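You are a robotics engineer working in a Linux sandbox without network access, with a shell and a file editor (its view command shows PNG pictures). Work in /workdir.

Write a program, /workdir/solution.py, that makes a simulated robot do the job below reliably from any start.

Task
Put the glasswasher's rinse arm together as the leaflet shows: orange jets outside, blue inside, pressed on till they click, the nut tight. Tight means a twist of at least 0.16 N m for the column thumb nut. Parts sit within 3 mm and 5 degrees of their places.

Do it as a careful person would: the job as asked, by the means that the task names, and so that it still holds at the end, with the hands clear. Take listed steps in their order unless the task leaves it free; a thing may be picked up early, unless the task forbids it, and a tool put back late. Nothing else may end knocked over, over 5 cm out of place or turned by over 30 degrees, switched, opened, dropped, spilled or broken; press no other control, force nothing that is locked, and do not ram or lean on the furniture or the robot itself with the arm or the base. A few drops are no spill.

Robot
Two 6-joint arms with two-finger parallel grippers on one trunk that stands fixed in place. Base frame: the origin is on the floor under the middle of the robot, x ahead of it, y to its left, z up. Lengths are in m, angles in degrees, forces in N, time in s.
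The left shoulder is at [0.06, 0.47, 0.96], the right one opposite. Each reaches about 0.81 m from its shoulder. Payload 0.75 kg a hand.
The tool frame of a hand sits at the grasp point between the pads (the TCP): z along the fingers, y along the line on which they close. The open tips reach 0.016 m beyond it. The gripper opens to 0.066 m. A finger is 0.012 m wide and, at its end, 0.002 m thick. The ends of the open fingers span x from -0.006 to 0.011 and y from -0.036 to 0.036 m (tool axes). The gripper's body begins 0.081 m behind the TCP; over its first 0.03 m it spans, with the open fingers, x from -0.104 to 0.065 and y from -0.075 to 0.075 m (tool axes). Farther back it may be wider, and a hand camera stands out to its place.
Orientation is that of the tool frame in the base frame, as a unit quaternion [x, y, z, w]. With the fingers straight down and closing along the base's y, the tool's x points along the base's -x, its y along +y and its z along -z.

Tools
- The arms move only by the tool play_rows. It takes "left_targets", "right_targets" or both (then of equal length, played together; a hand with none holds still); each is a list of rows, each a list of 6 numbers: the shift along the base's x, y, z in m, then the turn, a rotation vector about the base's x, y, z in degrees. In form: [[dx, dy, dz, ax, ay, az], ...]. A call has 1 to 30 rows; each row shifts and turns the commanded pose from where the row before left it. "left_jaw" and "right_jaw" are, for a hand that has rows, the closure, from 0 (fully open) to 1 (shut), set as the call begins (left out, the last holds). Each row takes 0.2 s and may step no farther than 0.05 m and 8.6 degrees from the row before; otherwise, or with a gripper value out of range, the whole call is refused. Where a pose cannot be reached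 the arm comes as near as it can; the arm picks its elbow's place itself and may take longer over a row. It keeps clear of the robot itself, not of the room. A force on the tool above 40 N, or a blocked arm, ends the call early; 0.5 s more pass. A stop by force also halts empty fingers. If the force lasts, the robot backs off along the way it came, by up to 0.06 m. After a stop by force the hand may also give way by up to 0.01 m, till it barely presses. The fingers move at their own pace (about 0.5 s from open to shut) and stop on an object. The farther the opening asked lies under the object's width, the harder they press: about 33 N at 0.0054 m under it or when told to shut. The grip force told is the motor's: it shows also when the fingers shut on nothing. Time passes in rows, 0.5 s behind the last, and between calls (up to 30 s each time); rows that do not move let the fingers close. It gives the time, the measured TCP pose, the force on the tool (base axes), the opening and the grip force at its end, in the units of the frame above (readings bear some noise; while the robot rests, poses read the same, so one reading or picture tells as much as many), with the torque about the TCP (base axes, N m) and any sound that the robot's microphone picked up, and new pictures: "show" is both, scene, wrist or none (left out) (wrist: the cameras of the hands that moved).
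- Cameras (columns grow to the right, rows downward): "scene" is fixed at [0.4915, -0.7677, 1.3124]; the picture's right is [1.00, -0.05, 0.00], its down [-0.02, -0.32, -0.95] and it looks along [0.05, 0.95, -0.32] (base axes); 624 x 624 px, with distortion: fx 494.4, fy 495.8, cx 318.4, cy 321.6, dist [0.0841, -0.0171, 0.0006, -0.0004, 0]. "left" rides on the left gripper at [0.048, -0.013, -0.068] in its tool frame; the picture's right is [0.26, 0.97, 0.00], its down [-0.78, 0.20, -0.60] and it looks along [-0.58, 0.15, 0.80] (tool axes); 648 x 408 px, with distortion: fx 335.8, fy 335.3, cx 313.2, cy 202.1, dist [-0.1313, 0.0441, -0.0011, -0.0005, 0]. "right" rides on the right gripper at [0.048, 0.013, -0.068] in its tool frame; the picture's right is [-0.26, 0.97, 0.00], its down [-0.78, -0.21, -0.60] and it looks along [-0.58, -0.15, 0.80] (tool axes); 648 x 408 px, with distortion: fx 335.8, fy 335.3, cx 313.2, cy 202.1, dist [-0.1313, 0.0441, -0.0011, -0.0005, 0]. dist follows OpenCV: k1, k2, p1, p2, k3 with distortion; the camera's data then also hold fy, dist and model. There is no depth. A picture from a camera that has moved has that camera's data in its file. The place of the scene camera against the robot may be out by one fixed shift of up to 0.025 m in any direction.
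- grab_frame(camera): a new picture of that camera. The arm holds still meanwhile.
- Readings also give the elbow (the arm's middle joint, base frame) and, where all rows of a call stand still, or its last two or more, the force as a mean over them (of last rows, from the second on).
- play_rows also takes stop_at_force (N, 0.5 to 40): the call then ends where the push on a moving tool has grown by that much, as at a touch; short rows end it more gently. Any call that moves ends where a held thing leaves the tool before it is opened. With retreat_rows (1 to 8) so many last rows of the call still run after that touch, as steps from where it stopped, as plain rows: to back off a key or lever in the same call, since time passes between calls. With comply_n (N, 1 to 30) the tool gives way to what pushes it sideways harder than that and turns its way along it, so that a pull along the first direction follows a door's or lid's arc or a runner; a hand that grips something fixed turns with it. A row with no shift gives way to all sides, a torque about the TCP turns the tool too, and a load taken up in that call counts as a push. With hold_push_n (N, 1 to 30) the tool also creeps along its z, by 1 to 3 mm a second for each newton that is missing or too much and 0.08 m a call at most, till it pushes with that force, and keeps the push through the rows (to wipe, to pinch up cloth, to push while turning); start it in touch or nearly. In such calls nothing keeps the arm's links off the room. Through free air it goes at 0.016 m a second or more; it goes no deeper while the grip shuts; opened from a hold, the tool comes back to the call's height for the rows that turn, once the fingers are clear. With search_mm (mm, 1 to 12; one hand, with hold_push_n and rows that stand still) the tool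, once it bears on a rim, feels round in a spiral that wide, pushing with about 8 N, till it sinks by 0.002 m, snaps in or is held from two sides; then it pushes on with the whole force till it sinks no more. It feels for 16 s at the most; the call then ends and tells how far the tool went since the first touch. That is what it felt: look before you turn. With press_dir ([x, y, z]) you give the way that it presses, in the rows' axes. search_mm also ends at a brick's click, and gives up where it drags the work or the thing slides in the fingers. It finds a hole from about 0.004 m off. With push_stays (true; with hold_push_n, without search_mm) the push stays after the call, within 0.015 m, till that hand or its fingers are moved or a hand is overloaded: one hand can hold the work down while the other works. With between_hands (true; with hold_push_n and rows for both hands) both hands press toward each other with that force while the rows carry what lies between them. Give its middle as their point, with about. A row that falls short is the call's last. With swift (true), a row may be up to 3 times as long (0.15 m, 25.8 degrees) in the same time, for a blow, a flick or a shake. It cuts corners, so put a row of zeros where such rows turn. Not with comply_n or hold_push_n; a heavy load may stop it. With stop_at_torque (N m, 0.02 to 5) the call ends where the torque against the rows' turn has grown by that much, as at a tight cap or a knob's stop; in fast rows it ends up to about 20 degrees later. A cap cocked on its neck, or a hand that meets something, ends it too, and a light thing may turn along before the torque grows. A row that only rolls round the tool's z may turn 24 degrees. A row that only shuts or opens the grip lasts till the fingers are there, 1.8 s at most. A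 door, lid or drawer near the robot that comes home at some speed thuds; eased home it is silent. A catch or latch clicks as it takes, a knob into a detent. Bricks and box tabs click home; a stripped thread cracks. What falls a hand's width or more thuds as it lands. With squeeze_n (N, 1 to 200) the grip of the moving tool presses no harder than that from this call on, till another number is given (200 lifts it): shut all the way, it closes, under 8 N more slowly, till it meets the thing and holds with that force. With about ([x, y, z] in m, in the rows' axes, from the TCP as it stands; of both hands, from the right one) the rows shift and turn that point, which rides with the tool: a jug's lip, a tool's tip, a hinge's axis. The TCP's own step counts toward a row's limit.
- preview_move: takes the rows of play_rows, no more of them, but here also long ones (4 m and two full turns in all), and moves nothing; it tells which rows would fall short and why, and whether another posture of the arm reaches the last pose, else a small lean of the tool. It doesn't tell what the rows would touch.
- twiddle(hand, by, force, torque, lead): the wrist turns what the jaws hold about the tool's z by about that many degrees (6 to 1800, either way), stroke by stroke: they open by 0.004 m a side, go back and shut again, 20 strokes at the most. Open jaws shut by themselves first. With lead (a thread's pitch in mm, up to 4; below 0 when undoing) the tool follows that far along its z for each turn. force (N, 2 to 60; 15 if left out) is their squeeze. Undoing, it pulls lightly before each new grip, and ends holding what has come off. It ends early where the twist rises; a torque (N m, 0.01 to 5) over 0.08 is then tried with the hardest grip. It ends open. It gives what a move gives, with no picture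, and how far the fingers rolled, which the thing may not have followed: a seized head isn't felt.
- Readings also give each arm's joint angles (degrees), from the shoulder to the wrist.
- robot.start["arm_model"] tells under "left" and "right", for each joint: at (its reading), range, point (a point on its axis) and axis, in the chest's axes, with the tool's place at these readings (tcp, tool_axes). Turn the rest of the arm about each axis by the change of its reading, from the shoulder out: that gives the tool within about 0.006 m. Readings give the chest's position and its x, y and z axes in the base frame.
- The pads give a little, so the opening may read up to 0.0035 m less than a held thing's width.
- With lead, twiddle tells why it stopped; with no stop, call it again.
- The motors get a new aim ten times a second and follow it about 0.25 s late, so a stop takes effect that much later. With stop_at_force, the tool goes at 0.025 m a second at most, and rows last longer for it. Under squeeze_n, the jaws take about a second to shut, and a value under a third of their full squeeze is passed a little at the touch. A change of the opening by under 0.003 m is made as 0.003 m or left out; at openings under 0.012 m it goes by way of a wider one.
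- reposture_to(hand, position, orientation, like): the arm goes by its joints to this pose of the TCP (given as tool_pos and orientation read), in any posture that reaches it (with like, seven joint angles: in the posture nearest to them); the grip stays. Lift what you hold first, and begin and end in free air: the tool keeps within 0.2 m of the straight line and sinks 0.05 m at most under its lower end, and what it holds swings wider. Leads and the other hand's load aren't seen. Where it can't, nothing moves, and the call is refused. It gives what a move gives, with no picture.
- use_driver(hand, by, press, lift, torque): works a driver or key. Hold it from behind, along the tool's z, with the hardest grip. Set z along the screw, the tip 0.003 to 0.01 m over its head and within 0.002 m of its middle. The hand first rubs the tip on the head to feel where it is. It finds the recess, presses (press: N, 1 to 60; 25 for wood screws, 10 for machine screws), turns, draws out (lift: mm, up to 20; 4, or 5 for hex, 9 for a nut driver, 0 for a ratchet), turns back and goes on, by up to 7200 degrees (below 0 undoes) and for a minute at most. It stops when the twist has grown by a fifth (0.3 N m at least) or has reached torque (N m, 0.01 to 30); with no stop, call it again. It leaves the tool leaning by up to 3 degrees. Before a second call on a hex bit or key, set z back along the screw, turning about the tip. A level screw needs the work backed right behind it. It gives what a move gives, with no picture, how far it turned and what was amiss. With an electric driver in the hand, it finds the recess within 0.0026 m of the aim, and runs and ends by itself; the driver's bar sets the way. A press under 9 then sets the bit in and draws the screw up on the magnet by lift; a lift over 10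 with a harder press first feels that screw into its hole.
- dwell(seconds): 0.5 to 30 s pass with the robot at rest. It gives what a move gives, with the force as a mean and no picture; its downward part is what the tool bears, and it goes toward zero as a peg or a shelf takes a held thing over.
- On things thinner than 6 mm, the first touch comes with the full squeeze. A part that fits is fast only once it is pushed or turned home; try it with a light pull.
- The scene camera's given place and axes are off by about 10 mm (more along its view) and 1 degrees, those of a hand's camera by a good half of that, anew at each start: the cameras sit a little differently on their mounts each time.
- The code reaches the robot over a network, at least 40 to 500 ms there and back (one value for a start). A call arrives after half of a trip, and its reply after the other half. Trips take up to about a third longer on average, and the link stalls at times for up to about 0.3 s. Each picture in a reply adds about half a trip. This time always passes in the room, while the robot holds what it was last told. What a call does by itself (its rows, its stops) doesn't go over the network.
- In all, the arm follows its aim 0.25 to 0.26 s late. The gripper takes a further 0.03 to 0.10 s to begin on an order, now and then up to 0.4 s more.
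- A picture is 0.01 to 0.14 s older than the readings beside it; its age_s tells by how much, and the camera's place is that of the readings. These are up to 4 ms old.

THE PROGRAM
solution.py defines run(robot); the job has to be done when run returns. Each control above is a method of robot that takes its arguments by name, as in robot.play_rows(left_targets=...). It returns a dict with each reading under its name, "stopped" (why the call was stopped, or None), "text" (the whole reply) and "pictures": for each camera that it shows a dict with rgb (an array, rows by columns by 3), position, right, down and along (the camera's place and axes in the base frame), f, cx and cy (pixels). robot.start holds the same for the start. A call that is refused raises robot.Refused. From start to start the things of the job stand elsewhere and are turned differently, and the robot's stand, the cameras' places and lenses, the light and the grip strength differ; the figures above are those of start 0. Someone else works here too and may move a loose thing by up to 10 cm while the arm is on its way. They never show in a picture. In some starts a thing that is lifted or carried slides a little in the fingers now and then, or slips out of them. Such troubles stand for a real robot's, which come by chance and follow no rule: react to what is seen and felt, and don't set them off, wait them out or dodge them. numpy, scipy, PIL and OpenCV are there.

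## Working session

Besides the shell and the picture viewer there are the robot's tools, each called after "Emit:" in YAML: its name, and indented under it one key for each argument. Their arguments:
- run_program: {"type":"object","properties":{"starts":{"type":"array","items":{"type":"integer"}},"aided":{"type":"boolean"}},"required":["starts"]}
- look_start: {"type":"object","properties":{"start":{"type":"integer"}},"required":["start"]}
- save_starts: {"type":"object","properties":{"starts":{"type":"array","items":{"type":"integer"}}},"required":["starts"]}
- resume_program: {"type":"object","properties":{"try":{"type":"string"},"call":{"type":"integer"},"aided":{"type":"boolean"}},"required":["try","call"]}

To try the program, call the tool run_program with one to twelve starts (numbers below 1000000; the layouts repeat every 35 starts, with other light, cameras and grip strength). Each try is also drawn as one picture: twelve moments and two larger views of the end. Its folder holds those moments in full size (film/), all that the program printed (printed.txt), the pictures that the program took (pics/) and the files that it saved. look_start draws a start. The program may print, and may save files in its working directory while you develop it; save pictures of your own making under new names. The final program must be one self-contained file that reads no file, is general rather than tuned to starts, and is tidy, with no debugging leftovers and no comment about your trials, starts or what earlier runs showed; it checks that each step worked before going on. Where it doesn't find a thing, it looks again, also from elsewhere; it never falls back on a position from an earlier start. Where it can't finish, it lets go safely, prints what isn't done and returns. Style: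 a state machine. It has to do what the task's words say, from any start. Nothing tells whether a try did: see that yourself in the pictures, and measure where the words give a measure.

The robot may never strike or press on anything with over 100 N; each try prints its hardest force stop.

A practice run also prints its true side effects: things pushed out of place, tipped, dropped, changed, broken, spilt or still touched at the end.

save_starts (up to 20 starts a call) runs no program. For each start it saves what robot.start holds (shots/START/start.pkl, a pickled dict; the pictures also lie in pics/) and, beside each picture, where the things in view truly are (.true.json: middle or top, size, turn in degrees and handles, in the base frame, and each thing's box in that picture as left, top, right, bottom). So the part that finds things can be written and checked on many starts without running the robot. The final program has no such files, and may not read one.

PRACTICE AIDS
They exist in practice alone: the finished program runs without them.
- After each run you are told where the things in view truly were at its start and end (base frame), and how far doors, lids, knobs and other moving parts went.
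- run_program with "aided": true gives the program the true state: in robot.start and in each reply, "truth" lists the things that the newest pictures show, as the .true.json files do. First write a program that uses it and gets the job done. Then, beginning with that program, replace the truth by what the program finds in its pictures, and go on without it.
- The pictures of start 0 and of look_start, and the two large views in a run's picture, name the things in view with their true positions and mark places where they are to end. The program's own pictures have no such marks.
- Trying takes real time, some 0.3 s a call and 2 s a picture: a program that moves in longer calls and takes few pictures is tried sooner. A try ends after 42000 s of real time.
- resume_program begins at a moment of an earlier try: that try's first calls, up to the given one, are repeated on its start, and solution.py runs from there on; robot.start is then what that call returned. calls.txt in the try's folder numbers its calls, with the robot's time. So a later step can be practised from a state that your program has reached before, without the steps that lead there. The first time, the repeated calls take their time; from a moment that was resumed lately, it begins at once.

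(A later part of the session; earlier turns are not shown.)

```bash
cd /workdir && cat src/40_calibration.py src/50_shapes.py
```

```text
# ------------------------------------------------------------------ self-calibration

TABLE = 0.9
BOARD_THICKNESS = 0.012
BOARD = TABLE + BOARD_THICKNESS
ERROR_SPREAD = np.r_[np.radians([1.0, 0.3, 0.3, 1.8, 1.8, 1.5]), [0.001] * 3, [0.006] * 3, [0.5 * DEG] * 3]

# One finger in tool axes, y counted outward from the inner face of its tip.
FINGER_TIP = np.array([[8.1, 0, 15.8], [-1.3, -0.1, 15.55], [8.5, 2.2, 15.2], [-1.3, 2.2, 15.2]]) * MM
FINGER_KNUCKLE = np.array([[19.1, 6.05, -39.2], [-21.66, 5.59, -40], [18.96, 25.41, -37.33], [-21, 25, -38]]) * MM
FINGER_ROOT = np.array([[28, 6.4, -48], [-25, 6.5, -49], [28, 28, -46], [-25, 28, -46],
                        [32, 8, -62], [-30, 8, -64], [32, 32, -62], [-30, 32, -62]]) * MM
FINGER_EDGES = [(FINGER_TIP[0], FINGER_TIP[1], np.linspace(0.15, 0.85, 8)),
                (FINGER_TIP[1], FINGER_KNUCKLE[1], np.linspace(0.04, 0.85, 20)),
                (np.array([7.92, 0.75, 18.46]) * MM, FINGER_KNUCKLE[2], np.linspace(0.09, 0.85, 20))]


def both_fingers(points, opening):
    return [(points + [0, opening / 2, 0]) * [1, sign, 1] for sign in (-1, 1)]


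def draw_fingers(mask, view, tool, opening):
    for piece in (np.vstack([FINGER_TIP, FINGER_KNUCKLE]), np.vstack([FINGER_KNUCKLE, FINGER_ROOT])):
        for corners in both_fingers(piece, opening):
            corners = carry(tool, corners)
            between = corners[:, None, None] + np.linspace(0, 1, 6)[:, None] * (corners - corners[:, None])[:, :, None]
            cv2.fillConvexPoly(mask, cv2.convexHull(np.round(view.project(between.reshape(-1, 3))).astype(np.int32)), 1)


def finger_mask(view, margin):
    mask = np.zeros(view.rgb.shape[:2], np.uint8)
    draw_fingers(mask, view, view.tool, view.opening)
    return cv2.dilate(mask, cv2.getStructuringElement(cv2.MORPH_ELLIPSE, (2 * margin + 1,) * 2))


def finger_outline(opening):
    """Points on the open fingers' outline in tool axes, and their neighbours along it."""
    return [np.vstack(both_fingers(np.vstack([a + (t[:, None] + ahead) * (b - a) for a, b, t in FINGER_EDGES]), opening))
            for ahead in (0, 0.01)]


def find_finger_edges(hand, views):
    """Where the open fingers' outline lies in a hand's pictures; moves the camera's mount to match it."""
    view = views[0]
    points, ahead = finger_outline(view.opening)

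    def outline(error, pts=points):
        return view.pixels(carry(inverse(nominal_mount(hand.side) @ frame(rot_of(error[3:]), error[:3])), pts))

    def normals(error):
        uv = outline(error)
        across = unit(outline(error, ahead) - uv)[:, ::-1] * [-1, 1]
        outward = uv.reshape(2, -1, 2) - uv.reshape(2, -1, 2).mean(1, keepdims=True)
        return across * np.sign((across * outward.reshape(-1, 2)).sum(1))[:, None]

    bare = np.mean([np.isin(v.colours, (GREEN, WOOD)) * v.rgb.max(2) for v in views], axis=0, dtype=np.float32)
    bare = cv2.GaussianBlur(np.minimum(bare, 100), (0, 0), 4)
    slope = np.dstack([cv2.Sobel(bare, cv2.CV_32F, 1, 0), cv2.Sobel(bare, cv2.CV_32F, 0, 1)])
    shifts = np.array(list(itertools.product(np.arange(-18, 19, 1.5), np.arange(-18, 19, 1.5), range(-27, 28, 3)))) * MM
    local = carry(inverse(nominal_mount(hand.side)), points)
    normal = normals(np.zeros(6))
    scores = np.concatenate([(sample(slope, view.pixels(local - part[:, None])) * normal).sum((1, 2))
                             for part in np.array_split(shifts, 16)])
    error = np.r_[shifts[scores.argmax()], 0, 0, 0]
    for reach in (12, 6, 3):
        uv, normal = outline(error), normals(error)
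        strengths = np.median([edge_strengths(v, uv, normal, reach) for v in views], axis=0)
        offset, strength = nearest_edges(strengths, 0.7 * reach)
        good = (strength > 5) & view.inside(uv, reach)
        found = uv + offset[:, None] * normal
        error = least_squares(lambda e: np.r_[((outline(e) - found) * normal).sum(1)[good], e / ERROR_SPREAD[9:]],
                              error, loss='soft_l1', f_scale=0.5, x_scale=MM).x
    hand.set_errors(np.r_[hand.errors[:9], error])
    return lambda e: ((outline(e) - found) * normal).sum(1)[good]


def top_down(view, xs, ys, height):
    """The pixel that shows each point of a level grid, and whether it lies in the picture."""
    grid = np.stack([*np.meshgrid(xs, ys, indexing='ij'), np.full((len(xs), len(ys)), height)], -1).astype(np.float32)
    local = (grid - view.eye.astype(np.float32)) @ view.camera[:3, :3].astype(np.float32)
    uv = view.pixels(local).astype(np.float32)
    return uv, view.inside(uv) & (local[..., 2] > 0.02)


def surface_features(view):
    """Marks in the grain of the board and the top: their rays, heights, rough places and descriptors."""
    pitch, height = 0.9 * MM, (TABLE + BOARD) / 2
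    middle = view.on_plane([view.size / 2], height)[0]
    xs, ys = (middle[k] + np.arange(-0.27, 0.27, pitch) for k in (0, 1))
    uv, seen = top_down(view, xs, ys, height)
    seen &= sample(finger_mask(view, 6), uv) == 0
    rgb = sample(view.rgb, uv)
    colours = colours_of(rgb)
    green, wood = (cv2.erode(((colours == c) & seen).astype(np.uint8), np.ones((9, 9))) for c in (GREEN, WOOD))
    usable = (green | wood).astype(np.float32)
    light = np.log(rgb.mean(2, dtype=np.float32) + 10)
    around = cv2.GaussianBlur(light * usable, (0, 0), 8) / (cv2.GaussianBlur(usable, (0, 0), 8) + 1e-4)
    grain = (128 + 127 * np.tanh(cv2.GaussianBlur((light - around) * usable, (0, 0), 0.6) * 14)).astype(np.uint8)
    sift = cv2.SIFT_create(contrastThreshold=0.012, edgeThreshold=14)
    marks = {k.pt: k for k in sift.detect(grain, cv2.erode(green | wood, np.ones((5, 5)))) if k.size < 16}
    marks = sorted(marks.values(), key=lambda k: -k.response * k.size)[:1100]
    if len(marks) < 10:
        return None
    for k in marks:
        k.angle = 0
    marks, descriptors = sift.compute(grain, marks)
    at = np.array([k.pt for k in marks])
    places = np.c_[xs[0] + at[:, 1] * pitch, ys[0] + at[:, 0] * pitch, np.full(len(at), height)]
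    heights = np.where(green[tuple(np.round(at[:, ::-1]).astype(int).T)], BOARD, TABLE)
    return (places - view.eye) @ view.camera[:3, :3], heights, descriptors


def drop_to(camera, rays, heights):
    world = np.einsum('...ij,...j->...i', camera[..., :3, :3], rays)
    return camera[..., :3, 3] + world * ((heights - camera[..., 2, 3]) / world[..., 2])[..., None]


def match_features(views, features, gate):
    """Pairs of marks that show the same spot: both views' numbers, both rays and the spot's height."""
    places = [f and drop_to(v.camera, f[0], f[1])[:, :2].astype(np.float32) for v, f in zip(views, features)]
    matches = []
    for a, b in itertools.combinations([k for k, f in enumerate(features) if f], 2):
        (rays_a, heights_a, marks_a), (rays_b, heights_b, marks_b) = features[a], features[b]
        apart = np.hypot(*(places[a][:, None, k] - places[b][:, k] for k in (0, 1)))
        cost = (marks_a ** 2).sum(1)[:, None] + (marks_b ** 2).sum(1) - 2 * marks_a @ marks_b.T
        cost[(apart > 0.05) | (heights_a[:, None] != heights_b)] = 1e9
        best, two = cost.argmin(1), np.partition(cost, 1, axis=1)[:, :2]
        rows = np.arange(len(best))
        keep = (two[:, 0] < 0.75 * two[:, 1]) & (two[:, 0] < 320 ** 2) & (cost.argmin(0)[best] == rows)
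        ia = rows[keep & (apart[rows, best] < gate)]
        if len(ia) >= 8:
            agree = cv2.estimateAffine2D(places[a][ia] / MM, places[b][best[ia]] / MM, ransacReprojThreshold=3)[1]
            ia = ia[agree.ravel() > 0]
        if len(ia) >= 8:
            matches.append((np.full(len(ia), a), np.full(len(ia), b), rays_a[ia], rays_b[best[ia]], heights_a[ia]))
    return [np.concatenate(column) for column in zip(*matches)]


def calibrate(hands, views):
    """Finds the joints' offsets and the cameras' mounts from overlapping pictures of the level top and board.

    Returns how well the pictures then agree (pixels) and how many matched marks the worse-off hand has.
    """
    finger_misfits = [find_finger_edges(h, [v for v in views if v.hand is h]) for h in hands]
    for view in views:
        view.locate()
    features = [surface_features(v) for v in views]

    def adopt(x):
        for k, hand in enumerate(hands):
            hand.set_errors(x[15 * k:15 * k + 15] + x[-1] * np.eye(15)[8])
        for v in views:
            v.locate()

    def transfer(x):
        adopt(x)
        cameras = np.array([v.camera for v in views])
        spot = drop_to(cameras[first], first_rays, heights)
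        local = np.einsum('nji,nj->ni', cameras[second, :3, :3], spot - cameras[second, :3, 3])
        return (local[:, :2] / local[:, 2:] - second_rays[:, :2] / second_rays[:, 2:]) * views[0].focal

    def residuals(x):
        fingers = [misfit(x[15 * k + 9:15 * k + 15]) / 0.5 for k, misfit in enumerate(finger_misfits)]
        return np.r_[(transfer(x) * weights[:, None]).ravel(), np.concatenate(fingers), x / spread]

    spread = np.r_[ERROR_SPREAD, ERROR_SPREAD, 0.01]
    x = np.r_[hands[0].errors, hands[1].errors, 0]
    misfit = np.zeros(0)
    for gate, scales in ((0.05, (20, 8, 4, 2)), (0.008, (2, 1.2, 1.0))):
        matches = match_features(views, features, gate)
        if not matches:
            return math.inf, 0
        first, second, first_rays, second_rays, heights = matches
        for scale in scales:
            misfit = np.linalg.norm(transfer(x), axis=1)
            weights = 1 / np.hypot(1, misfit / scale) / max(1.2, scale / 2)
            x = newton_step(residuals, x, spread / 1000)
        misfit = np.linalg.norm(transfer(x), axis=1)
    counts = [sum(views[a].hand is h or views[b].hand is h for a, b in zip(first, second)) for h in hands]
    return float(np.median(misfit)), min(counts)


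# ------------------------------------------------------------------ the parts' shapes

SOFT = 'soft'
SIGHT_STEPS = np.r_[0.6, 1.2, 2, 3, 4.5, 6, 8, 10:50:3, 50:130:6] * MM


class Turned:
    """A round piece, from the (radius, height) corners of its section in mm, bottom first and outside second.

    A soft corner shows as an edge only where it is part of the outline.
    """

    def __init__(self, corners, x=0.0):
        self.corners = np.array([c[:2] for c in corners], float) * MM
        self.soft = [len(c) > 2 for c in corners]
        self.outward = unit(np.roll(self.corners, -1, 0) - self.corners)[:, ::-1] * [1, -1]
        self.origin = np.array([x, 0, 0])
        self.rims = [self.rim(r, z, int(np.clip(r / (0.4 * MM), 10, 56))) for r, z in self.corners]
        self.cell = 0.1 * MM
        self.first = np.array([0, self.corners[:, 1].min()]) - 8 * self.cell
        cells = np.round((self.corners - self.first) / self.cell).astype(np.int32)
        cells[self.corners[:, 0] == 0, 0] = 0
        section = cv2.fillPoly(np.zeros(cells.max(0)[::-1] + 9, np.uint8), [cells], 1)
        self.core = cv2.erode(section, np.ones((5, 5))) > 0
        self.chunks = [np.vstack([self.rim(*corner, 24)[0] for corner in pair])
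                       for pair in zip(self.corners, self.corners[1:]) if pair[1][1] > pair[0][1]]

    def contains(self, points):
        p = points - self.origin
        column = np.minimum((np.hypot(p[..., 0], p[..., 1]) - self.first[0]) / self.cell, self.core.shape[1] - 1)
        row = np.clip((p[..., 2] - self.first[1]) / self.cell, 0, self.core.shape[0] - 1)
        return self.core[row.astype(int), column.astype(int)]

    def rim(self, radius, height, count):
        angles = (np.arange(count) + 0.5) * 2 * math.pi / count
        c, s = np.cos(angles), np.sin(angles)
        return np.c_[radius * c, radius * s, np.full(count, height)] + self.origin, np.c_[-s, c, 0 * c]

    def edges(self, eye):
        """Points and tangents along the rims and along the flanks as seen from the eye."""
        found = []
        ex, ey, ez = eye - self.origin
        for k, ((radius, height), (points, tangents)) in enumerate(zip(self.corners, self.rims)):
            keep = np.full(len(points), radius > 0)
            if self.soft[k]:
                out = tangents[:, 1] * ex - tangents[:, 0] * ey - radius
                before, after = (out * n[0] + (ez - height) * n[1] for n in self.outward[[k - 1, k]])
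                keep &= before * after < 0
            found.append((points[keep], tangents[keep]))
        for (r0, z0), (r1, z1) in zip(self.corners, self.corners[1:]):
            if z1 - z0 < 2 * MM:
                continue
            cosine = (r0 + (r1 - r0) / (z1 - z0) * (ez - z0)) / max(math.hypot(ex, ey), 1e-6)
            for sign in (-1, 1) if abs(cosine) < 1 else ():
                out = level(math.atan2(ey, ex) + sign * math.acos(cosine))
                found.append(line_points(out * r0 + UP * z0 + self.origin, out * r1 + UP * z1 + self.origin, 2 * MM))
        return found


class Bar:
    """A flat piece, from the corners of its convex outline and its bottom and top, all in mm."""

    def __init__(self, outline, low, high):
        self.outline, self.low, self.high = np.array(outline, float) * MM, low * MM, high * MM
        self.outward = unit(np.roll(self.outline, -1, 0) - self.outline)[:, ::-1] * [1, -1]
        self.lines = [line_points(np.r_[a, z], np.r_[b, z], 5 * MM) for z in (self.low, self.high)
                      for a, b in zip(self.outline, np.roll(self.outline, -1, 0))]
        points = np.vstack([points for points, _ in self.lines])
        middles = np.linspace(-1, 1, 19)[1::2] * points[:, 0].max()
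        self.chunks = [points[np.abs(points[:, 0] - x) < 0.7 * (middles[1] - middles[0])] for x in middles]

    def contains(self, points):
        beyond = points[..., :2] @ self.outward.T - (self.outward * self.outline).sum(1)
        return np.maximum(beyond.max(-1), np.maximum(self.low - points[..., 2], points[..., 2] - self.high)) < -0.3 * MM

    def edges(self, eye):
        return self.lines


def line_points(a, b, spacing):
    count = int(np.clip(np.linalg.norm(b - a) / spacing, 2, 60))
    return a + ((np.arange(count) + 0.5) / count)[:, None] * (b - a), np.tile(unit(b - a), (count, 1))


class Shape:
    """A part's pieces, with z along its axis. Its chunks are convex sets of points that together cover it."""

    def __init__(self, *pieces):
        self.pieces = pieces
        self.chunks = [chunk for piece in pieces for chunk in piece.chunks]
        self.skin = np.vstack(self.chunks)
        self.box = self.skin.min(0), self.skin.max(0)
        self.low, self.high = self.box[0][2], self.box[1][2]
        self.radius = np.hypot(self.skin[:, 0], self.skin[:, 1]).max()

    def hides(self, points, eye):
        """Which of these points (in the part's axes) the part hides from the eye."""
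        along = points[:, None] + unit(eye - points)[:, None] * SIGHT_STEPS[:, None]
        near = np.all((along > self.box[0]) & (along < self.box[1]), -1)
        if near.any():
            near[near] = np.any([piece.contains(along[near]) for piece in self.pieces], 0)
        return near.any(1)

    def edges(self, eye):
        return [np.vstack(column) for column in zip(*(edge for piece in self.pieces for edge in piece.edges(eye)))]

    def draw(self, mask, pose, view):
        for chunk in self.chunks:
            outline = cv2.convexHull(np.round(8 * view.project(carry(pose, chunk))).astype(np.int32))
            cv2.fillConvexPoly(mask, outline, 1, shift=3)
        return mask


def washer(radius, bore, height):
    return Shape(Turned([(bore, -height / 2), (radius, -height / 2), (radius, height / 2), (bore, height / 2)]))


COLUMN = Shape(Turned([(0, 0), (64, 0, SOFT), (63.7, 11), (24, 11, SOFT), (20, 18, SOFT), (20, 34.3), (7, 34.3, SOFT),
                       (7, 80.5, SOFT), (4, 84.4, SOFT), (4, 95.8, SOFT), (3.1, 97), (0, 97)]))
RING = washer(17, 7.45, 11.4)
COLLAR = washer(12.9, 7.5, 9.7)
NUT = Shape(Turned([(4.3, -7.5), (10, -7.5), (10, -3.4, SOFT), (14.8, -3.4), (14.8, 7.5), (4.3, 7.5)]))
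JET = Shape(Turned([(0, 0), (4.2, 0, SOFT), (4.2, -10), (7.9, -10), (8.1, 5, SOFT), (5, 10), (1.4, 10),
                    (1.4, 9.5, SOFT), (0, 9.5)]))
SPIGOTS = (-0.125, -0.065, 0.065, 0.125)
HUB = Turned([(7.45, 0, SOFT), (21, 0), (21, 26.6), (7.45, 26.6)])
BAR = Bar([(-145.5, -7.5), (-137, -13.5), (137, -13.5), (145.5, -7.5),
           (145.5, 7.5), (137, 13.5), (-137, 13.5), (-145.5, 7.5)], 1.5, 18)
ARM = Shape(HUB, BAR, *(Turned([(0, 18), (3.9, 18, SOFT), (3.9, 25.5, SOFT), (2.5, 27.3, SOFT), (1.5, 27.3),
                                (1.5, 26.8, SOFT), (0, 26.8)], x) for x in SPIGOTS))


# ------------------------------------------------------------------ fitting a shape to pictures

def freedom(shift, tilt=0.0, turn=0.0, rise=None, axes=np.eye(3)):
    """The spreads of a pose along and about some axes, as columns of steps: sideways, tilting, turning, rising."""
    spreads = [shift, shift, shift if rise is None else rise, tilt, tilt, turn]
    return (np.kron(np.eye(2), axes) * spreads)[:, np.nonzero(spreads)[0]]


def seen_edges(shape, pose, view, others=()):
    """The shape's edges that the view shows: their points (part axes), pixels and normals in the picture."""
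    eye = carry(inverse(pose), view.eye)
    points, tangents = shape.edges(eye)
    uv = view.project(carry(pose, points))
    keep = view.inside(uv, 3) & (sample(view.hidden, uv) == 0)
    keep[keep] = ~shape.hides(points[keep], eye)
    for other, other_pose in others:
        if np.linalg.norm((other_pose - pose)[:2, 3]) < shape.radius + other.radius + 0.05:
            into = inverse(other_pose)
            keep[keep] = ~other.hides(carry(into @ pose, points[keep]), carry(into, view.eye))
    points, uv = points[keep], uv[keep]
    return points, uv, unit(view.project(carry(pose, points + 1e-4 * tangents[keep])) - uv)[:, ::-1] * [-1, 1]


def slide(shape, guess, views, radius, others=()):
    """The guess, slid on the level by up to radius to where its edges best match the pictures, and how well."""
    pitch = 2.5 * min(np.linalg.norm(v.eye - guess[:3, 3]) / v.focal[0] for v in views)
    line = np.arange(-round(radius / pitch), round(radius / pitch) + 1) * pitch
    shifts = np.array([(x, y, 0) for x in line for y in line if math.hypot(x, y) <= radius + pitch])
    scores, count = np.zeros(len(shifts)), 1
    for view in views:
        points, uv, normals = seen_edges(shape, guess, view, others)
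        keep = slice(None, None, len(points) // 120 + 1)
        doubled = np.c_[normals[keep, 0] ** 2 - normals[keep, 1] ** 2, 2 * normals[keep, 0] * normals[keep, 1]]
        count += len(doubled)
        if len(points):
            moved = view.project(carry(guess, points[keep]).astype(np.float32) + shifts[:, None].astype(np.float32))
            scores += ((sample(view.grain, moved) * doubled).sum(2) * view.inside(moved)).sum(1) / 1000
    best = (scores - np.linalg.norm(shifts, axis=1) / radius).argmax()
    return shifted(guess, shifts[best]), scores[best] / count ** 0.7


class Fit:
    """A shape's pose that best matches the edges in some views, starting from a guess with given freedom."""

    def __init__(self, shape, guess, free, views, others=(), reaches=(12, 8, 5, 3, 3)):
        self.shape, self.guess, self.free, self.views, self.others = shape, guess, free, views, others
        self.x = np.zeros(free.shape[1])
        self.score, self.count, self.doubt = 0.0, 0, np.full(6, np.inf)
        for reach in reaches:
            if not self.improve(reach):
                return
        self.judge()

    @property
    def pose(self):
        return nudged(self.guess, self.free @ self.x)

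    def matches(self, reach):
        pose = self.pose
        for view in self.views:
            points, uv, normals = seen_edges(self.shape, pose, view, self.others)
            if len(points):
                offsets, strengths = nearest_edges(edge_strengths(view, uv, normals, reach + 1), 0.6 * reach)
                yield view, points, uv + offsets[:, None] * normals, normals, offsets, strengths

    def improve(self, reach):
        matches = list(self.matches(reach))
        if not matches:
            return False

        def misfits(x):
            pose = nudged(self.guess, self.free @ x)
            return np.concatenate([((view.project(carry(pose, points)) - found) * normals).sum(1)
                                   for view, points, found, normals, _, _ in matches])

        value, slopes = slopes_of(misfits, self.x, np.full(len(self.x), 1e-3))
        trust = np.concatenate([np.clip((m[5] - 3) / 15, 0, 1) for m in matches])
        scale, step = 0.25 * reach, np.zeros(len(self.x))
        for widen in (3, 2, 1.4, 1, 1):
            weights = trust / (1 + ((value + slopes @ step) / (scale * widen)) ** 2) ** 2 / (2 * scale) ** 2
            normal = slopes.T @ (slopes * weights[:, None]) + np.eye(len(step))
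            step = -np.linalg.solve(normal, slopes.T @ (weights * value) + self.x)
        self.x = self.x + step
        self.doubt = np.sqrt(np.diag(self.free @ np.linalg.inv(normal) @ self.free.T))
        return True

    def judge(self):
        """The score is the share of the shape's visible edges that the pictures bear out."""
        support = [np.clip((m[5] - 3) / 10, 0, 1) * np.exp(-0.5 * (m[4] / 1.2) ** 2) for m in self.matches(3)]
        self.count = sum(map(len, support))
        self.score = float(sum(s.sum() for s in support) / (self.count + 5))
```

```bash
cd /workdir && cat src/60_finding.py; cat dev/exp.py dev/build.py dev/ds.py dev/rec.py dev/lay.py solution.py
```

```text
# ------------------------------------------------------------------ finding things

CELL = 2 * MM
XS, YS = np.arange(0.1, 0.96, CELL), np.arange(-0.6, 0.76, CELL)
BOARD_SIZE = np.array([0.58, 0.255])
BOARD_SHAPE = Shape(Bar([(-290, -127.5), (290, -127.5), (290, 127.5), (-290, 127.5)], -0.5, 0))
PEGS = np.array([[-0.125, -0.068, 0], [0.125, -0.068, 0]])


def cells_of(points):
    """Row and column of the level grid under each point."""
    return (np.clip(np.round((points[..., 0] - XS[0]) / CELL), 0, len(XS) - 1).astype(int),
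            np.clip(np.round((points[..., 1] - YS[0]) / CELL), 0, len(YS) - 1).astype(int))


def covered(view, things, margin=2):
    """Mask of the pixels that the fingers or these things (shape, pose) take up."""
    mask = np.zeros_like(view.hidden)
    for shape, pose in things:
        if (pose[:3, 3] - view.eye) @ view.camera[:3, 2] > 0:
            shape.draw(mask, pose, view)
    return view.hidden | cv2.dilate(mask, np.ones((2 * margin + 1,) * 2))


def evidence(views, colours, height, others=(), stride=1):
    """Per cell of the level grid, the share of the views that show one of these colours there.

    On the finest grid, which is for small parts, only what differs from its surroundings counts.
    """
    xs, ys = XS[::stride], YS[::stride]
    votes, looks = np.zeros((2, len(xs), len(ys)), np.float32)
    for view in views:
        uv, seen = top_down(view, xs, ys, height)
        shown = sample(np.isin(view.colours, colours).astype(np.float32), uv)
        if stride == 1:
            rgb = sample(view.rgb, uv)
            shown *= np.clip(cv2.absdiff(rgb, cv2.medianBlur(rgb, 29)).max(2) / np.float32(25) - 0.6, 0, 1)
        steep = 1 / (1 + ((xs[:, None] - view.eye[0]) ** 2 + (ys - view.eye[1]) ** 2) / (view.eye[2] - height) ** 2)
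        weight = steep * (seen & (steep > 0.12) & (sample(covered(view, others), uv) == 0))
        votes += weight * shown
        looks += weight
    return votes / (looks + 0.05)


def standing_out(shown, size, margin, angles=(0.0,), stride=1, count=5):
    """Where a patch of this size (a diameter, or length and width) most stands out: score, place and angle."""
    reach = round((np.max(size) / 2 + margin) * 1.1 / (CELL * stride))
    x, y = np.mgrid[-reach:reach + 1, -reach:reach + 1] * CELL * stride
    scores = []
    for a in angles:
        along, across = x * math.cos(a) + y * math.sin(a), y * math.cos(a) - x * math.sin(a)
        beyond = np.hypot(x, y) - size / 2 if np.isscalar(size) else \
            np.maximum(np.abs(along) - size[0] / 2, np.abs(across) - size[1] / 2)
        inner, outer = beyond <= 0, (beyond > 0) & (beyond < margin)
        scores.append(cv2.filter2D(shown, -1, (inner / inner.sum() - outer / outer.sum()).astype(np.float32)))
    best = np.max(scores, 0)
    rows, columns = np.nonzero((best == cv2.dilate(best, np.ones((9, 9)))) & (best > 0.1))
    peaks = sorted(zip(best[rows, columns], rows, columns), reverse=True)[:count]
    return [(score, np.array([XS[i * stride], YS[j * stride], BOARD]), angles[np.argmax([s[i, j] for s in scores])])
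            for score, i, j in peaks]


def best_views(views, shape, pose, count):
    """The views that show most of a thing, from near."""
    def worth(view):
        uv = view.project(carry(pose, shape.skin[::7]))
        shown = np.mean(view.inside(uv) & (sample(view.hidden, uv) == 0))
        return shown ** 2 / np.linalg.norm(view.eye - pose[:3, 3])
    ranked = sorted(views, key=worth, reverse=True)[:count]
    return [view for view in ranked if worth(view) > 0.35 * worth(ranked[0]) > 0]


class Board:
    """The green board on the top: the ground that the parts lie on."""

    def __init__(self, pose):
        self.pose = pose

    @classmethod
    def find(cls, views):
        shown = evidence(views, (GREEN,), BOARD, stride=3)
        for score, place, angle in standing_out(shown, BOARD_SIZE, 0.03, np.radians(np.arange(-130, -49, 2.5)), 3, 1):
            if score > 0.5:
                guess = frame(rot_z(angle), place)
                return cls(Fit(BOARD_SHAPE, guess, freedom(0.005, turn=0.03, rise=0), views, reaches=(10, 6, 4)).pose)
        return None

    def beyond(self, points):
        """How far outside the board's edge the points lie; below zero on it."""
        return (np.abs(carry(inverse(self.pose), points)[..., :2]) - BOARD_SIZE / 2).max(-1)

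    def rest(self, shape, pose, eye=None):
        """The pose, moved up or down (or along the line of sight) till the shape rests on the board or the top."""
        way = UP if eye is None else (eye - pose[:3, 3]) / max(eye[2] - pose[2, 3], 0.03)
        for _ in range(3):
            skin = carry(pose, shape.skin)
            ground = BOARD - np.clip((self.beyond(skin) + 2 * MM) / (3 * MM), 0, 1) * BOARD_THICKNESS
            pose = shifted(pose, way * (ground - skin[:, 2]).max())
        return pose


def lying(tilt, toward):
    return rot_z(toward) @ rot_y(tilt)


def tilt_of(pose):
    return angle_between(pose[:3, 2], UP)


def rested_fit(shape, guess, views, board, others):
    """Fits a thing that lies on the ground, preferring to have it flat, unless the pictures show it leaning."""
    free = Fit(shape, guess, freedom(4 * MM, 12 * DEG, 12 * DEG, 3 * MM), views, others, (8, 5, 4, 3))
    if shape in (ARM, COLUMN):
        axes = turn_onto(free.pose[:3, 2], UP) @ free.pose[:3, :3]
    else:
        axes = lying(round(tilt_of(free.pose) / (90 * DEG)) * 90 * DEG, heading(free.pose[:3, 2]))
    guess = board.rest(shape, frame(axes, free.pose[:3, 3]), views[0].eye)
    flat = Fit(shape, guess, freedom(3 * MM, 0, 8 * DEG, 1.5 * MM), views, others, (5, 3, 3))
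    guess = board.rest(shape, free.pose, views[0].eye)
    leaning = Fit(shape, guess, freedom(3 * MM, 5 * DEG, 5 * DEG, 2 * MM), views, others, (4, 3, 3))
    at_edge = np.ptp(np.sign(board.beyond(carry(leaning.pose, 1.15 * shape.skin)))) > 0
    leaning.score -= 0.04 if at_edge else 0.15
    return max(flat, leaning, key=lambda fit: fit.score)


def recognise(shape, place, angle, views, board, others):
    """The best fit of a shape near a place, out of all the ways it may lie."""
    tilts = {ARM: (), COLUMN: (10,), RING: (30, 60, 90), COLLAR: (30, 60, 90)}.get(shape, (30, 60, 90, 120, 150))
    ways = [rot_z(angle)] + [lying(t * DEG, a * DEG) for t in tilts for a in range(0, 360, 30)]
    ways += [lying(math.pi, 0)] if shape in (NUT, JET) else []
    views = best_views(views, shape, frame(ways[0], place), 4)
    if not views:
        return None
    guesses = [slide(shape, board.rest(shape, frame(way, place)), views[:3], 10 * MM, others) for way in ways]
    guesses = [guesses[0]] + sorted(guesses[1:], key=lambda g: -g[1])[:4]
    return max((rested_fit(shape, guess, views, board, others) for guess, _ in guesses), key=lambda fit: fit.score)


# How each kind of part stands out from above: size of its patch, margin round it, height, angles to try, stride.
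PATCHES = {COLUMN: (0.124, 0.02, 0.922, (0.0,), 2), ARM: ((0.28, 0.028), 0.014, 0.926, np.radians(range(0, 180, 4)), 2),
           RING: (0.032, 0.012, 0.918, (0.0,), 1), NUT: (0.028, 0.012, 0.918, (0.0,), 1),
           COLLAR: (0.026, 0.012, 0.915, (0.0,), 1), JET: (0.019, 0.012, 0.915, (0.0,), 1)}
LOOK_ALIKE = {RING: NUT, NUT: RING}
SURE = 0.6


def search(shape, colours, views, board, others=(), wanted=1):
    """Fits of the things of this shape and colour that the views show on or near the board, the likeliest first."""
    size, margin, height, angles, stride = PATCHES[shape]
    shown = evidence(views, colours, height, others, stride)
    peaks = [peak for peak in standing_out(shown, size, margin, angles, stride, 30) if board.beyond(peak[1]) < 0.18]
    found = []
    for _, place, angle in sorted(peaks, key=lambda p: max(0, 2 * board.beyond(p[1])) - p[0])[:wanted + 5]:
        fit = recognise(shape, place, angle, views, board, others)
        if fit is None or fit.score < 0.75 * SURE or any(np.linalg.norm((f.pose - fit.pose)[:3, 3]) < 0.012 for f in found):
            continue
        rival = shape in LOOK_ALIKE and recognise(LOOK_ALIKE[shape], place, angle, views, board, others)
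        if not rival or rival.score < fit.score:
            found.append(fit)
        if sum(fit.score > SURE for fit in found) >= wanted:
            break
    return sorted(found, key=lambda fit: -fit.score)[:wanted]


def clutter_heights(views, board, things):
    """How high other things may stand round the board: behind it, and wherever the views show no bare top."""
    cells = np.stack([*np.meshgrid(XS, YS, indexing='ij'), np.zeros((len(XS), len(YS)))], -1)
    behind = carry(inverse(board.pose), cells)[..., 1] - BOARD_SIZE[1] / 2
    bare = np.kron(evidence(views, (WOOD, ORANGE, PALE), TABLE, stride=2), np.ones((2, 2)))[:len(XS), :len(YS)]
    taken = (bare < 0.4) & (board.beyond(cells) > 0.012) & (behind > -BOARD_SIZE[1] - 0.06)
    heights = np.minimum(1.3 * CELL * cv2.distanceTransform(taken.astype(np.uint8), cv2.DIST_L2, 3), 0.11)
    heights = np.maximum(heights, np.interp(behind, [0.036, 0.04, 0.08, 0.15, 0.16], [0, 0.065, 0.105, 0.105, 0.25]))
    own = np.zeros(heights.shape, np.float32)
    for shape, pose in things:
        stamp(own, shape.chunks, pose)
        heights[np.linalg.norm((cells - pose[:3, 3])[..., :2], axis=-1) < 0.06] *= 0.3
    return np.where(cv2.dilate(own, np.ones((21, 21))) > 0, TABLE, TABLE + heights).astype(np.float32)


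def stamp(heights, chunks, pose):
    """Raises a map of heights to the top of each chunk, over the chunk's outline."""
    for chunk in chunks:
        points = carry(pose, chunk)
        cells = np.stack(cells_of(points)[::-1], -1).astype(np.int32)
        low, high = cells.min(0), cells.max(0) + 1
        patch = heights[low[1]:high[1], low[0]:high[0]]
        inside = cv2.fillConvexPoly(np.zeros(patch.shape, np.uint8), cv2.convexHull(cells - low), 1)
        np.maximum(patch, inside * points[:, 2].max(), out=patch)


"""helpers for experiments"""
import os; os.environ['OPENBLAS_NUM_THREADS']='1'
import sys,time,pickle,glob,hashlib; sys.path.insert(0,'/workdir/dev')
from lib import *; from rec import Rec,load

np.set_printoptions(precision=2,suppress=True,linewidth=190)
SURVEY = [((0.38, 0.42, 1.07, 20, -5, -10), (0.30, 0.04, 1.07, -30, -15, 15)),
          ((0.46, 0.34, 1.07, 50, -20, -15), (0.42, -0.04, 1.07, 0, 10, 15)),
          ((0.46, 0.22, 1.07, 80, -5, -15), (0.42, -0.20, 1.10, -40, 0, 5)),
          ((0.52, 0.28, 1.10, -20, 10, 5), (0.46, -0.16, 1.07, 60, -5, -15)),
          ((0.38, 0.32, 1.10, -10, -15, -15), (0.34, -0.14, 1.07, 60, -10, 0)),
          ((0.46, 0.28, 1.10, -90, -20, 15), (0.36, -0.26, 1.07, 100, -20, -5)),
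          ((0.38, 0.08, 1.07, -70, 10, 5), (0.52, -0.32, 1.07, 50, -10, -5)),
          ((0.38, 0.14, 1.07, -10, -15, -5), (0.36, -0.30, 1.07, 20, -10, 15))]
def P(p,yaw=0,pitch=0,roll=0): return frame(attitude(*np.radians([yaw,pitch,roll])),p)
def startno():
    try: return int(os.getcwd().split('start')[-1].split('_')[0])
    except Exception: return -1
def key(r): return f"{startno()}_{r['clock']}"
def find_ck(r):
    fs=glob.glob(f'/workdir/ck/{startno()}_*.pkl'); return min(fs,key=lambda f:abs(float(f[:-4].split('_')[-1])-r['clock']))
LOG=None
def f1(v,n=1): return '['+' '.join(f'{x:.{n}f}' for x in np.ravel(v))+']'
def log(*a):
    global LOG
    if LOG is None: LOG=open('log.txt','w')
    print(*a,file=LOG,flush=True)
class X:
    def __init__(s,robot):
        s.rig=Rig(robot); s.L,s.R=s.rig.hands.values(); s.truth={}; s.views=[]
    def note(s):
        for t in s.rig.reply.get('truth',[]) or []:
            n=t['name']
            if n=='rinse jet':
                J=s.truth.setdefault(n,[]); J[:]=[j for j in J if np.linalg.norm(np.subtract(j['centre'],t['centre']))>0.012]+[t]
            else: s.truth[n]=t
    def survey(s):
        H=[s.L,s.R]; V=[]
        for pair in SURVEY:
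            s.rig.follow({h:h.path_by_joints(h.joints_for(P(p[:3],*p[3:]))) for h,p in zip(H,pair)},rest=2,look=True)
            V+=[s.rig.view(h) for h in H]; s.note()
        t=time.time(); log('calib',calibrate(H,V),time.time()-t,s.rig.reply['clock'])
        for h in H: log('   ',h.errors*np.r_[[57.3]*6,[1000]*6,[57.3]*3])
        s.ck('survey')
    def ck(s,tag):
        os.makedirs('/workdir/ck',exist_ok=True); r=s.rig.robot; s.rig.robot=None; rep=s.rig.reply; s.rig.reply=None; v=s.views; s.views=[]
        pickle.dump((tag,s),open(f'/workdir/ck/{key(rep)}.pkl','wb')); pickle.dump((tag,s),open(f'ck_{tag}.pkl','wb')); s.rig.robot=r; s.rig.reply=rep; s.views=v
        log('CK',tag,'call',r.n,'clock',rep['clock'])
    def go(s,h,T,look=False,rest=0,**o):
        q=h.joints_for(T)
        if np.isnan(q).any(): log('UNREACH',h.side,T[:3,3]); raise SystemExit
        s.rig.follow({h:h.path_by_joints(q)},rest=rest or 2*look,look=look,**o); return s.after(h,T,look)
    def line(s,h,T,look=False,rest=0,speed=0.06,**o):
        p=h.path_straight(T,speed=speed)
        if p is None: log('UNREACH',h.side,T[:3,3]); raise SystemExit
        s.rig.follow({h:p},rest=rest or 2*look,look=look,**o); return s.after(h,T,look)
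    def jaw(s,h,w,look=False,rest=3,**o):
        s.rig.play({h:[]},openings={h:w},rest=rest,look=look,**o); return s.after(h,h.pose,look)
    def after(s,h,T,look):
        r=s.rig.reply; e=step_between(T,h.pose)*np.r_[[1000]*3,[57.3]*3]
        log(s.rig.robot.n,r['clock'],h.side[0],f1(h.pose[:3,3]*1000),'e',f1(e),'F',f1(h.force,0),'w',round(h.opening*1000,1),round(h.grip_force),r['stopped'] or '',extra(r))
        if look:
            s.note(); v=s.rig.view(h); s.views.append(v); return v
        return True
    def tr(s,*names):
        for t in s.rig.reply.get('truth',[]) or []:
            if any(t['name'].endswith(n) for n in names): log('     TRUTH',t['name'],t['centre'],t['yaw'],t['tilt'],t['foot_top_z'])
    def tpose(s,name,dz=0):
        t=s.truth[name]; return frame(rot_z(t['yaw']*DEG),np.array(t['centre'])+[0,0,dz])
    def fit(s,sh,guess,v,free,search=0.012,others=(),tag=''):
        import ov
        g=slide(sh,guess,[v],search,others)[0] if search else guess
        f=Fit(sh,g,free,[v],others,reaches=(6,4,3,3) if search else (12,8,5,3,3)); log('     fit',tag,f1(f.pose[:3,3]*1000),f1(f.pose[:3,2]*57.3),round(f.score,2),f.count,f1(f.doubt*np.r_[[1000]*3,[57.3]*3]))
        cv2.imwrite(f'fit{s.rig.robot.n:03d}{tag}.png',ov.label(ov.overlay(v,[(sh,f.pose)]+list(others)),f'{s.rig.robot.n}{tag}')); return f.pose
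    def held(s,h,sh,rel,v,tag='held'):
        fr=np.kron(np.eye(2),v.tool[:3,:3])*[.002,.0005,.002,.02,.06,.02]
        T=s.fit(sh,v.tool@rel,v,fr,0,tag=tag); r=inverse(v.tool)@T; log('     in hand',f1(r[:3,3]*1000),f1(r[:3,2]*57.3),'change',f1(step_between(rel,r)*np.r_[[1000]*3,[57.3]*3])); return r
    def settle(s,h,T,tol=0.001,n=4,point=np.zeros(3),**o):
        for i in range(n):
            e=carry(h.pose,point)-carry(T,point)
            if np.hypot(*e[:2])<tol and abs(e[2])<2*tol: break
            q=h.joints_for(T); h.rig.play({h:[h.command+0.9*(q-h.q)]},rest=1); s.after(h,T,False)
    def txt(s): log('     TEXT',[l for l in s.rig.reply['text'].split('\n') if not l.startswith(('left','right','chest','clock'))])
def grasp(T,yaw,pitch,off):
    """tool pose with the point T[:3,3] at tool offset off (mm)"""
    M=P(T,yaw,pitch); return shifted(M,-M[:3,:3]@(np.array(off)*MM))
def extra(r):
    return {k:v for k,v in r.items() if not k.startswith(('left','right','chest')) and k not in('stops so far','clock','stopped','text','pictures','truth')} or ''
def begin(robot):
    robot=Rec(robot)
    if robot.start['clock']>0:
        tag,x=pickle.load(open(find_ck(robot.start),'rb')); x.rig.robot=robot; x.rig.reply=robot.start; return x,tag
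    x=X(robot); x.survey(); return x,'survey'
def jet_pose(t):
    if t['tilt']<45: return frame(None,t['centre'])
    return frame(rot_z((t['yaw']-90)*DEG)@rot_y(math.pi/2),t['centre'])
def near_jet(x,p): return min(x.truth['rinse jet'][::-1],key=lambda j:round(np.linalg.norm(np.subtract(j['centre'][:2],p[:2])),1))
def upright(rel,yaw,pitch,point):
    Rw=attitude(yaw*DEG,pitch*DEG); Rw=turn_onto(Rw@rel[:3,2],UP)@Rw; return frame(Rw,point-Rw@rel[:3,3])
def push_cmd(h,F,point):
    return LAG_PER_TORQUE*(jacobian(h.side,h.q,point)[:3].T@np.array(F,float))
FL=freedom(0.004,rise=0.002)
def pick_washer(x,h,name,sh,yaw,pitch,w,off=(3.4,0,12.5),lift=0.12,dz=0):
    T=x.tpose(name); x.go(h,grasp(T[:3,3]+[0,0,0.12],yaw,pitch,off),look=True); T=x.tpose(name)
    v=x.line(h,grasp(T[:3,3]+[0,0,0.04],yaw,pitch,off),look=True); T=x.tpose(name); T=x.fit(sh,T,v,FL,tag=name[-4:].strip())
    G=grasp(T[:3,3]+[0,0,dz],yaw,pitch,off); x.jaw(h,w); x.line(h,shifted(G,[0,0,0.006])); x.settle(h,shifted(G,[0,0,0.006])); x.line(h,G,speed=0.02); x.settle(h,G)
    rel=inverse(h.pose)@T; rel[1,3]=0; v=x.jaw(h,0,look=True,rest=5); rel=x.held(h,sh,rel,v)
    v=x.line(h,shifted(G,[0,0,lift]),look=True); return x.held(h,sh,rel,v)
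def put(x,h,rel,sh,yaw,pitch,C,top,seat,others,refit=True,release=True):
    tool=lambda z,dx=0: upright(rel,yaw,pitch,C[:3,3]+[0,0,z]+dx*level(yaw*DEG))
    v=x.go(h,tool(top+0.025,0.025*refit),look=True); rel=x.held(h,sh,rel,v)
    if refit: C=x.fit(COLUMN,C,v,FL,others=[(sh,v.tool@rel)]+others,tag='col')
    x.line(h,tool(top+0.008)); x.settle(h,tool(top+0.008),0.0008)
    if top-seat>0.015:
        v=x.line(h,tool(top-0.008),look=True,speed=0.02); x.settle(h,tool(top-0.008),0.0008)
    x.line(h,tool(seat+0.002),speed=0.02); x.settle(h,tool(seat+0.002),0.001,2); v=x.jaw(h,0,look=True,rest=1); x.held(h,sh,rel,v); x.tr('ring','arm','column','collar','nut')
    if release: x.jaw(h,h.opening+0.012,look=True); x.line(h,shifted(h.pose,[0,0,0.06]),look=True); x.tr('ring','arm','column','collar','nut')
    return C
def mount_arm(x,h,C,yaw2=None):
    A=x.tpose('rinse arm'); A[2,3]=BOARD; yaw=math.degrees(wrap(heading(A[:3,0])*2+math.pi)/2); yaw=yaw if yaw<0 else yaw-180
    if yaw>-45: yaw-=0
    x.jaw(h,0.066); yaw=math.degrees(heading(A[:3,0]*-np.sign(A[1,0]))); x.go(h,P(A[:3,3]+[-0.04,0,0.16],yaw,20)); v=x.go(h,P(A[:3,3]+[0,0,0.08],yaw,20),look=True); A=x.tpose('rinse arm'); A[2,3]=BOARD; A=x.fit(ARM,A,v,freedom(0.004,rise=0.002,turn=0.03),tag='arm')
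    yaw=math.degrees(heading(A[:3,0]*-np.sign(A[1,0])))
    G=grasp(A[:3,3]+[0,0,0.016],yaw,18,[3.4,0,8])
    x.go(h,shifted(G,[0,0,0.033])); x.line(h,G); x.settle(h,G); rel=inverse(h.pose)@A; rel[1,3]=0; v=x.jaw(h,0,look=True,rest=5); rel=x.held(h,ARM,rel,v)
    v=x.line(h,shifted(G,[-0.02,0,0.05]),look=True); rel=x.held(h,ARM,rel,v);  x.line(h,shifted(G,[-0.08,0,0.125]))
    put(x,h,rel,ARM,yaw if yaw2 is None else yaw2,18,C,0.097,0.049,[],refit=False)
    A=x.tpose('rinse arm'); A[:3,3]=C[:3,3]+[0,0,0.049]; return x.fit(ARM,A,x.views[-1],freedom(0.002,rise=0.002,turn=0.03),tag='armon')
import glob,sys
src=''.join(open(f).read() for f in sorted(glob.glob('/workdir/src/*.py'))).rstrip()+'\n'
open('/workdir/dev/lib.py','w').write(src)
if 'final' in sys.argv: open('/workdir/solution.py','w').write(src)
"""datasets: calibrated surveys"""
from ov import *
class R: pass
def raw(run,n=8):
    L=load(f'{run}/log.pkl'); r=R(); r.start=L[0][2]; rig=Rig(r); H=list(rig.hands.values()); V=[]
    for name,kw,rep,dt in L[1:]:
        if len(V)>=2*n: break
        if rep.get('pictures') and len(rep['pictures'])>=2:
            for h in H: h.read(rep); v=View(h,rep['pictures'][h.side]); v.truth=rep.get('truth'); V.append(v)
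    return rig,H,V,L
def survey(s):
    d=pickle.load(open(f'/workdir/data/s{s}.pkl','rb')); rig,H,V,L=raw(d['run'])
    for h,e in zip(H,d['errors']): h.set_errors(e)
    for v in V: v.locate()
    return rig,H,V,L
def starts(): return sorted(int(f.split('/s')[-1][:-4]) for f in glob.glob('/workdir/data/s*.pkl'))
def truth_of(V):
    T={}
    for v in V:
        for t in v.truth or []:
            J=T.setdefault(t['name'],[])
            if 'centre' in t: J[:]=[j for j in J if np.linalg.norm(np.subtract(j['centre'],t['centre']))>0.012]+[t]
    return T
if __name__=='__main__':
    for run in sys.argv[1:]:
        s=int(run.split('start')[-1])
        if os.path.exists(f'/workdir/data/s{s}.pkl'): continue
        try:
            if load(f'{run}/log.pkl')[0][2]['clock']>0: continue
            rig,H,V,L=raw(run)
            if len(V)<16: continue
            t=time.time(); o=calibrate(H,V); print(run,o,round(time.time()-t,1),flush=True)
            pickle.dump(dict(run=os.path.abspath(run),errors=[h.errors for h in H]),open(f'/workdir/data/s{s}.pkl','wb'))
        except Exception as e: print(run,'ERR',e)
import pickle,time,numpy as np
class Rec:
    def __init__(s,robot,fn='log.pkl'):
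        s.r=robot; s.start=robot.start; s.Refused=robot.Refused; s.f=open(fn,'wb'); s.n=0; s._w('start',{},robot.start,0)
    def _w(s,name,kw,r,dt):
        import cv2
        r=dict(r)
        if r.get('pictures'):
            r['pictures']={c:{**p,'rgb':cv2.imencode('.png',p['rgb'])[1]} for c,p in r['pictures'].items()}
        pickle.dump((name,kw,r,dt),s.f); s.f.flush()
    def __getattr__(s,name):
        def f(**kw):
            t=time.time(); r=getattr(s.r,name)(**kw); s.n+=1; s._w(name,kw,r,time.time()-t); return r
        return f
def load(fn):
    import cv2
    out=[]; f=open(fn,'rb')
    while 1:
        try: e=pickle.load(f)
        except EOFError: break
        for p in (e[2].get('pictures') or {}).values(): p['rgb']=cv2.imdecode(p['rgb'],1)
        out.append(e)
    return out
import json,glob,numpy as np
def layout(s):
    T={}
    for f in glob.glob(f'/workdir/shots/{s}/pics/*.true.json'):
        for t in json.load(open(f))['things']:
            J=T.setdefault(t['name'],[])
            if 'centre' in t and not any(j['centre']==t['centre'] for j in J): J.append(t)
    return T
if __name__=='__main__':
    for s in range(35):
        T=layout(s); b=T['rinse parts board'][0]; c=T['rinse column'][0]; a=T['rinse arm'][0]
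        print(s,'in',round((c['centre'][0]-b['centre'][0]+.1275)*1000),'dy',round((c['centre'][1]-b['centre'][1])*1000),'reach',round(np.hypot(c['centre'][0]-.06,c['centre'][1]-.47)*1000),'n',sum(len(T.get(n,[])) for n in('rinse jet','bearing ring','thrust collar','column thumb nut')),b['yaw'],end=' | ')
import sys; sys.path.insert(0,'/workdir/dev')
from exp import *
def run(robot):
    x=X(Rec(robot)); rig=x.rig; H=[x.L,x.R]; L=x.L
    for pair in SURVEY:
        rig.follow({h:h.path_by_joints(h.joints_for(P(p[:3],*p[3:]))) for h,p in zip(H,pair)},rest=2,look=True)
    # test of reposture as resync
    T=P([0.3,0.47,1.15],0,10); x.go(L,T,rest=2); log('cmd-q',f1(np.degrees(L.command-L.q),2))
    r=rig.reply; F=forward('left',L.command)
    rig.call('reposture_to',hand='left',position=list(map(float,F[:3,3])),orientation=list(map(float,Rotation.from_matrix(F[:3,:3]).as_quat())),like=r['left_joint angles']); x.after(L,T,False); x.txt(); log('cmd-q',f1(np.degrees(L.command-L.q),2))
    for d in (0.03,-0.03):
        x.go(L,shifted(T,[d,d,d]),rest=2); log('cmd-q',f1(np.degrees(L.command-L.q),2))
```

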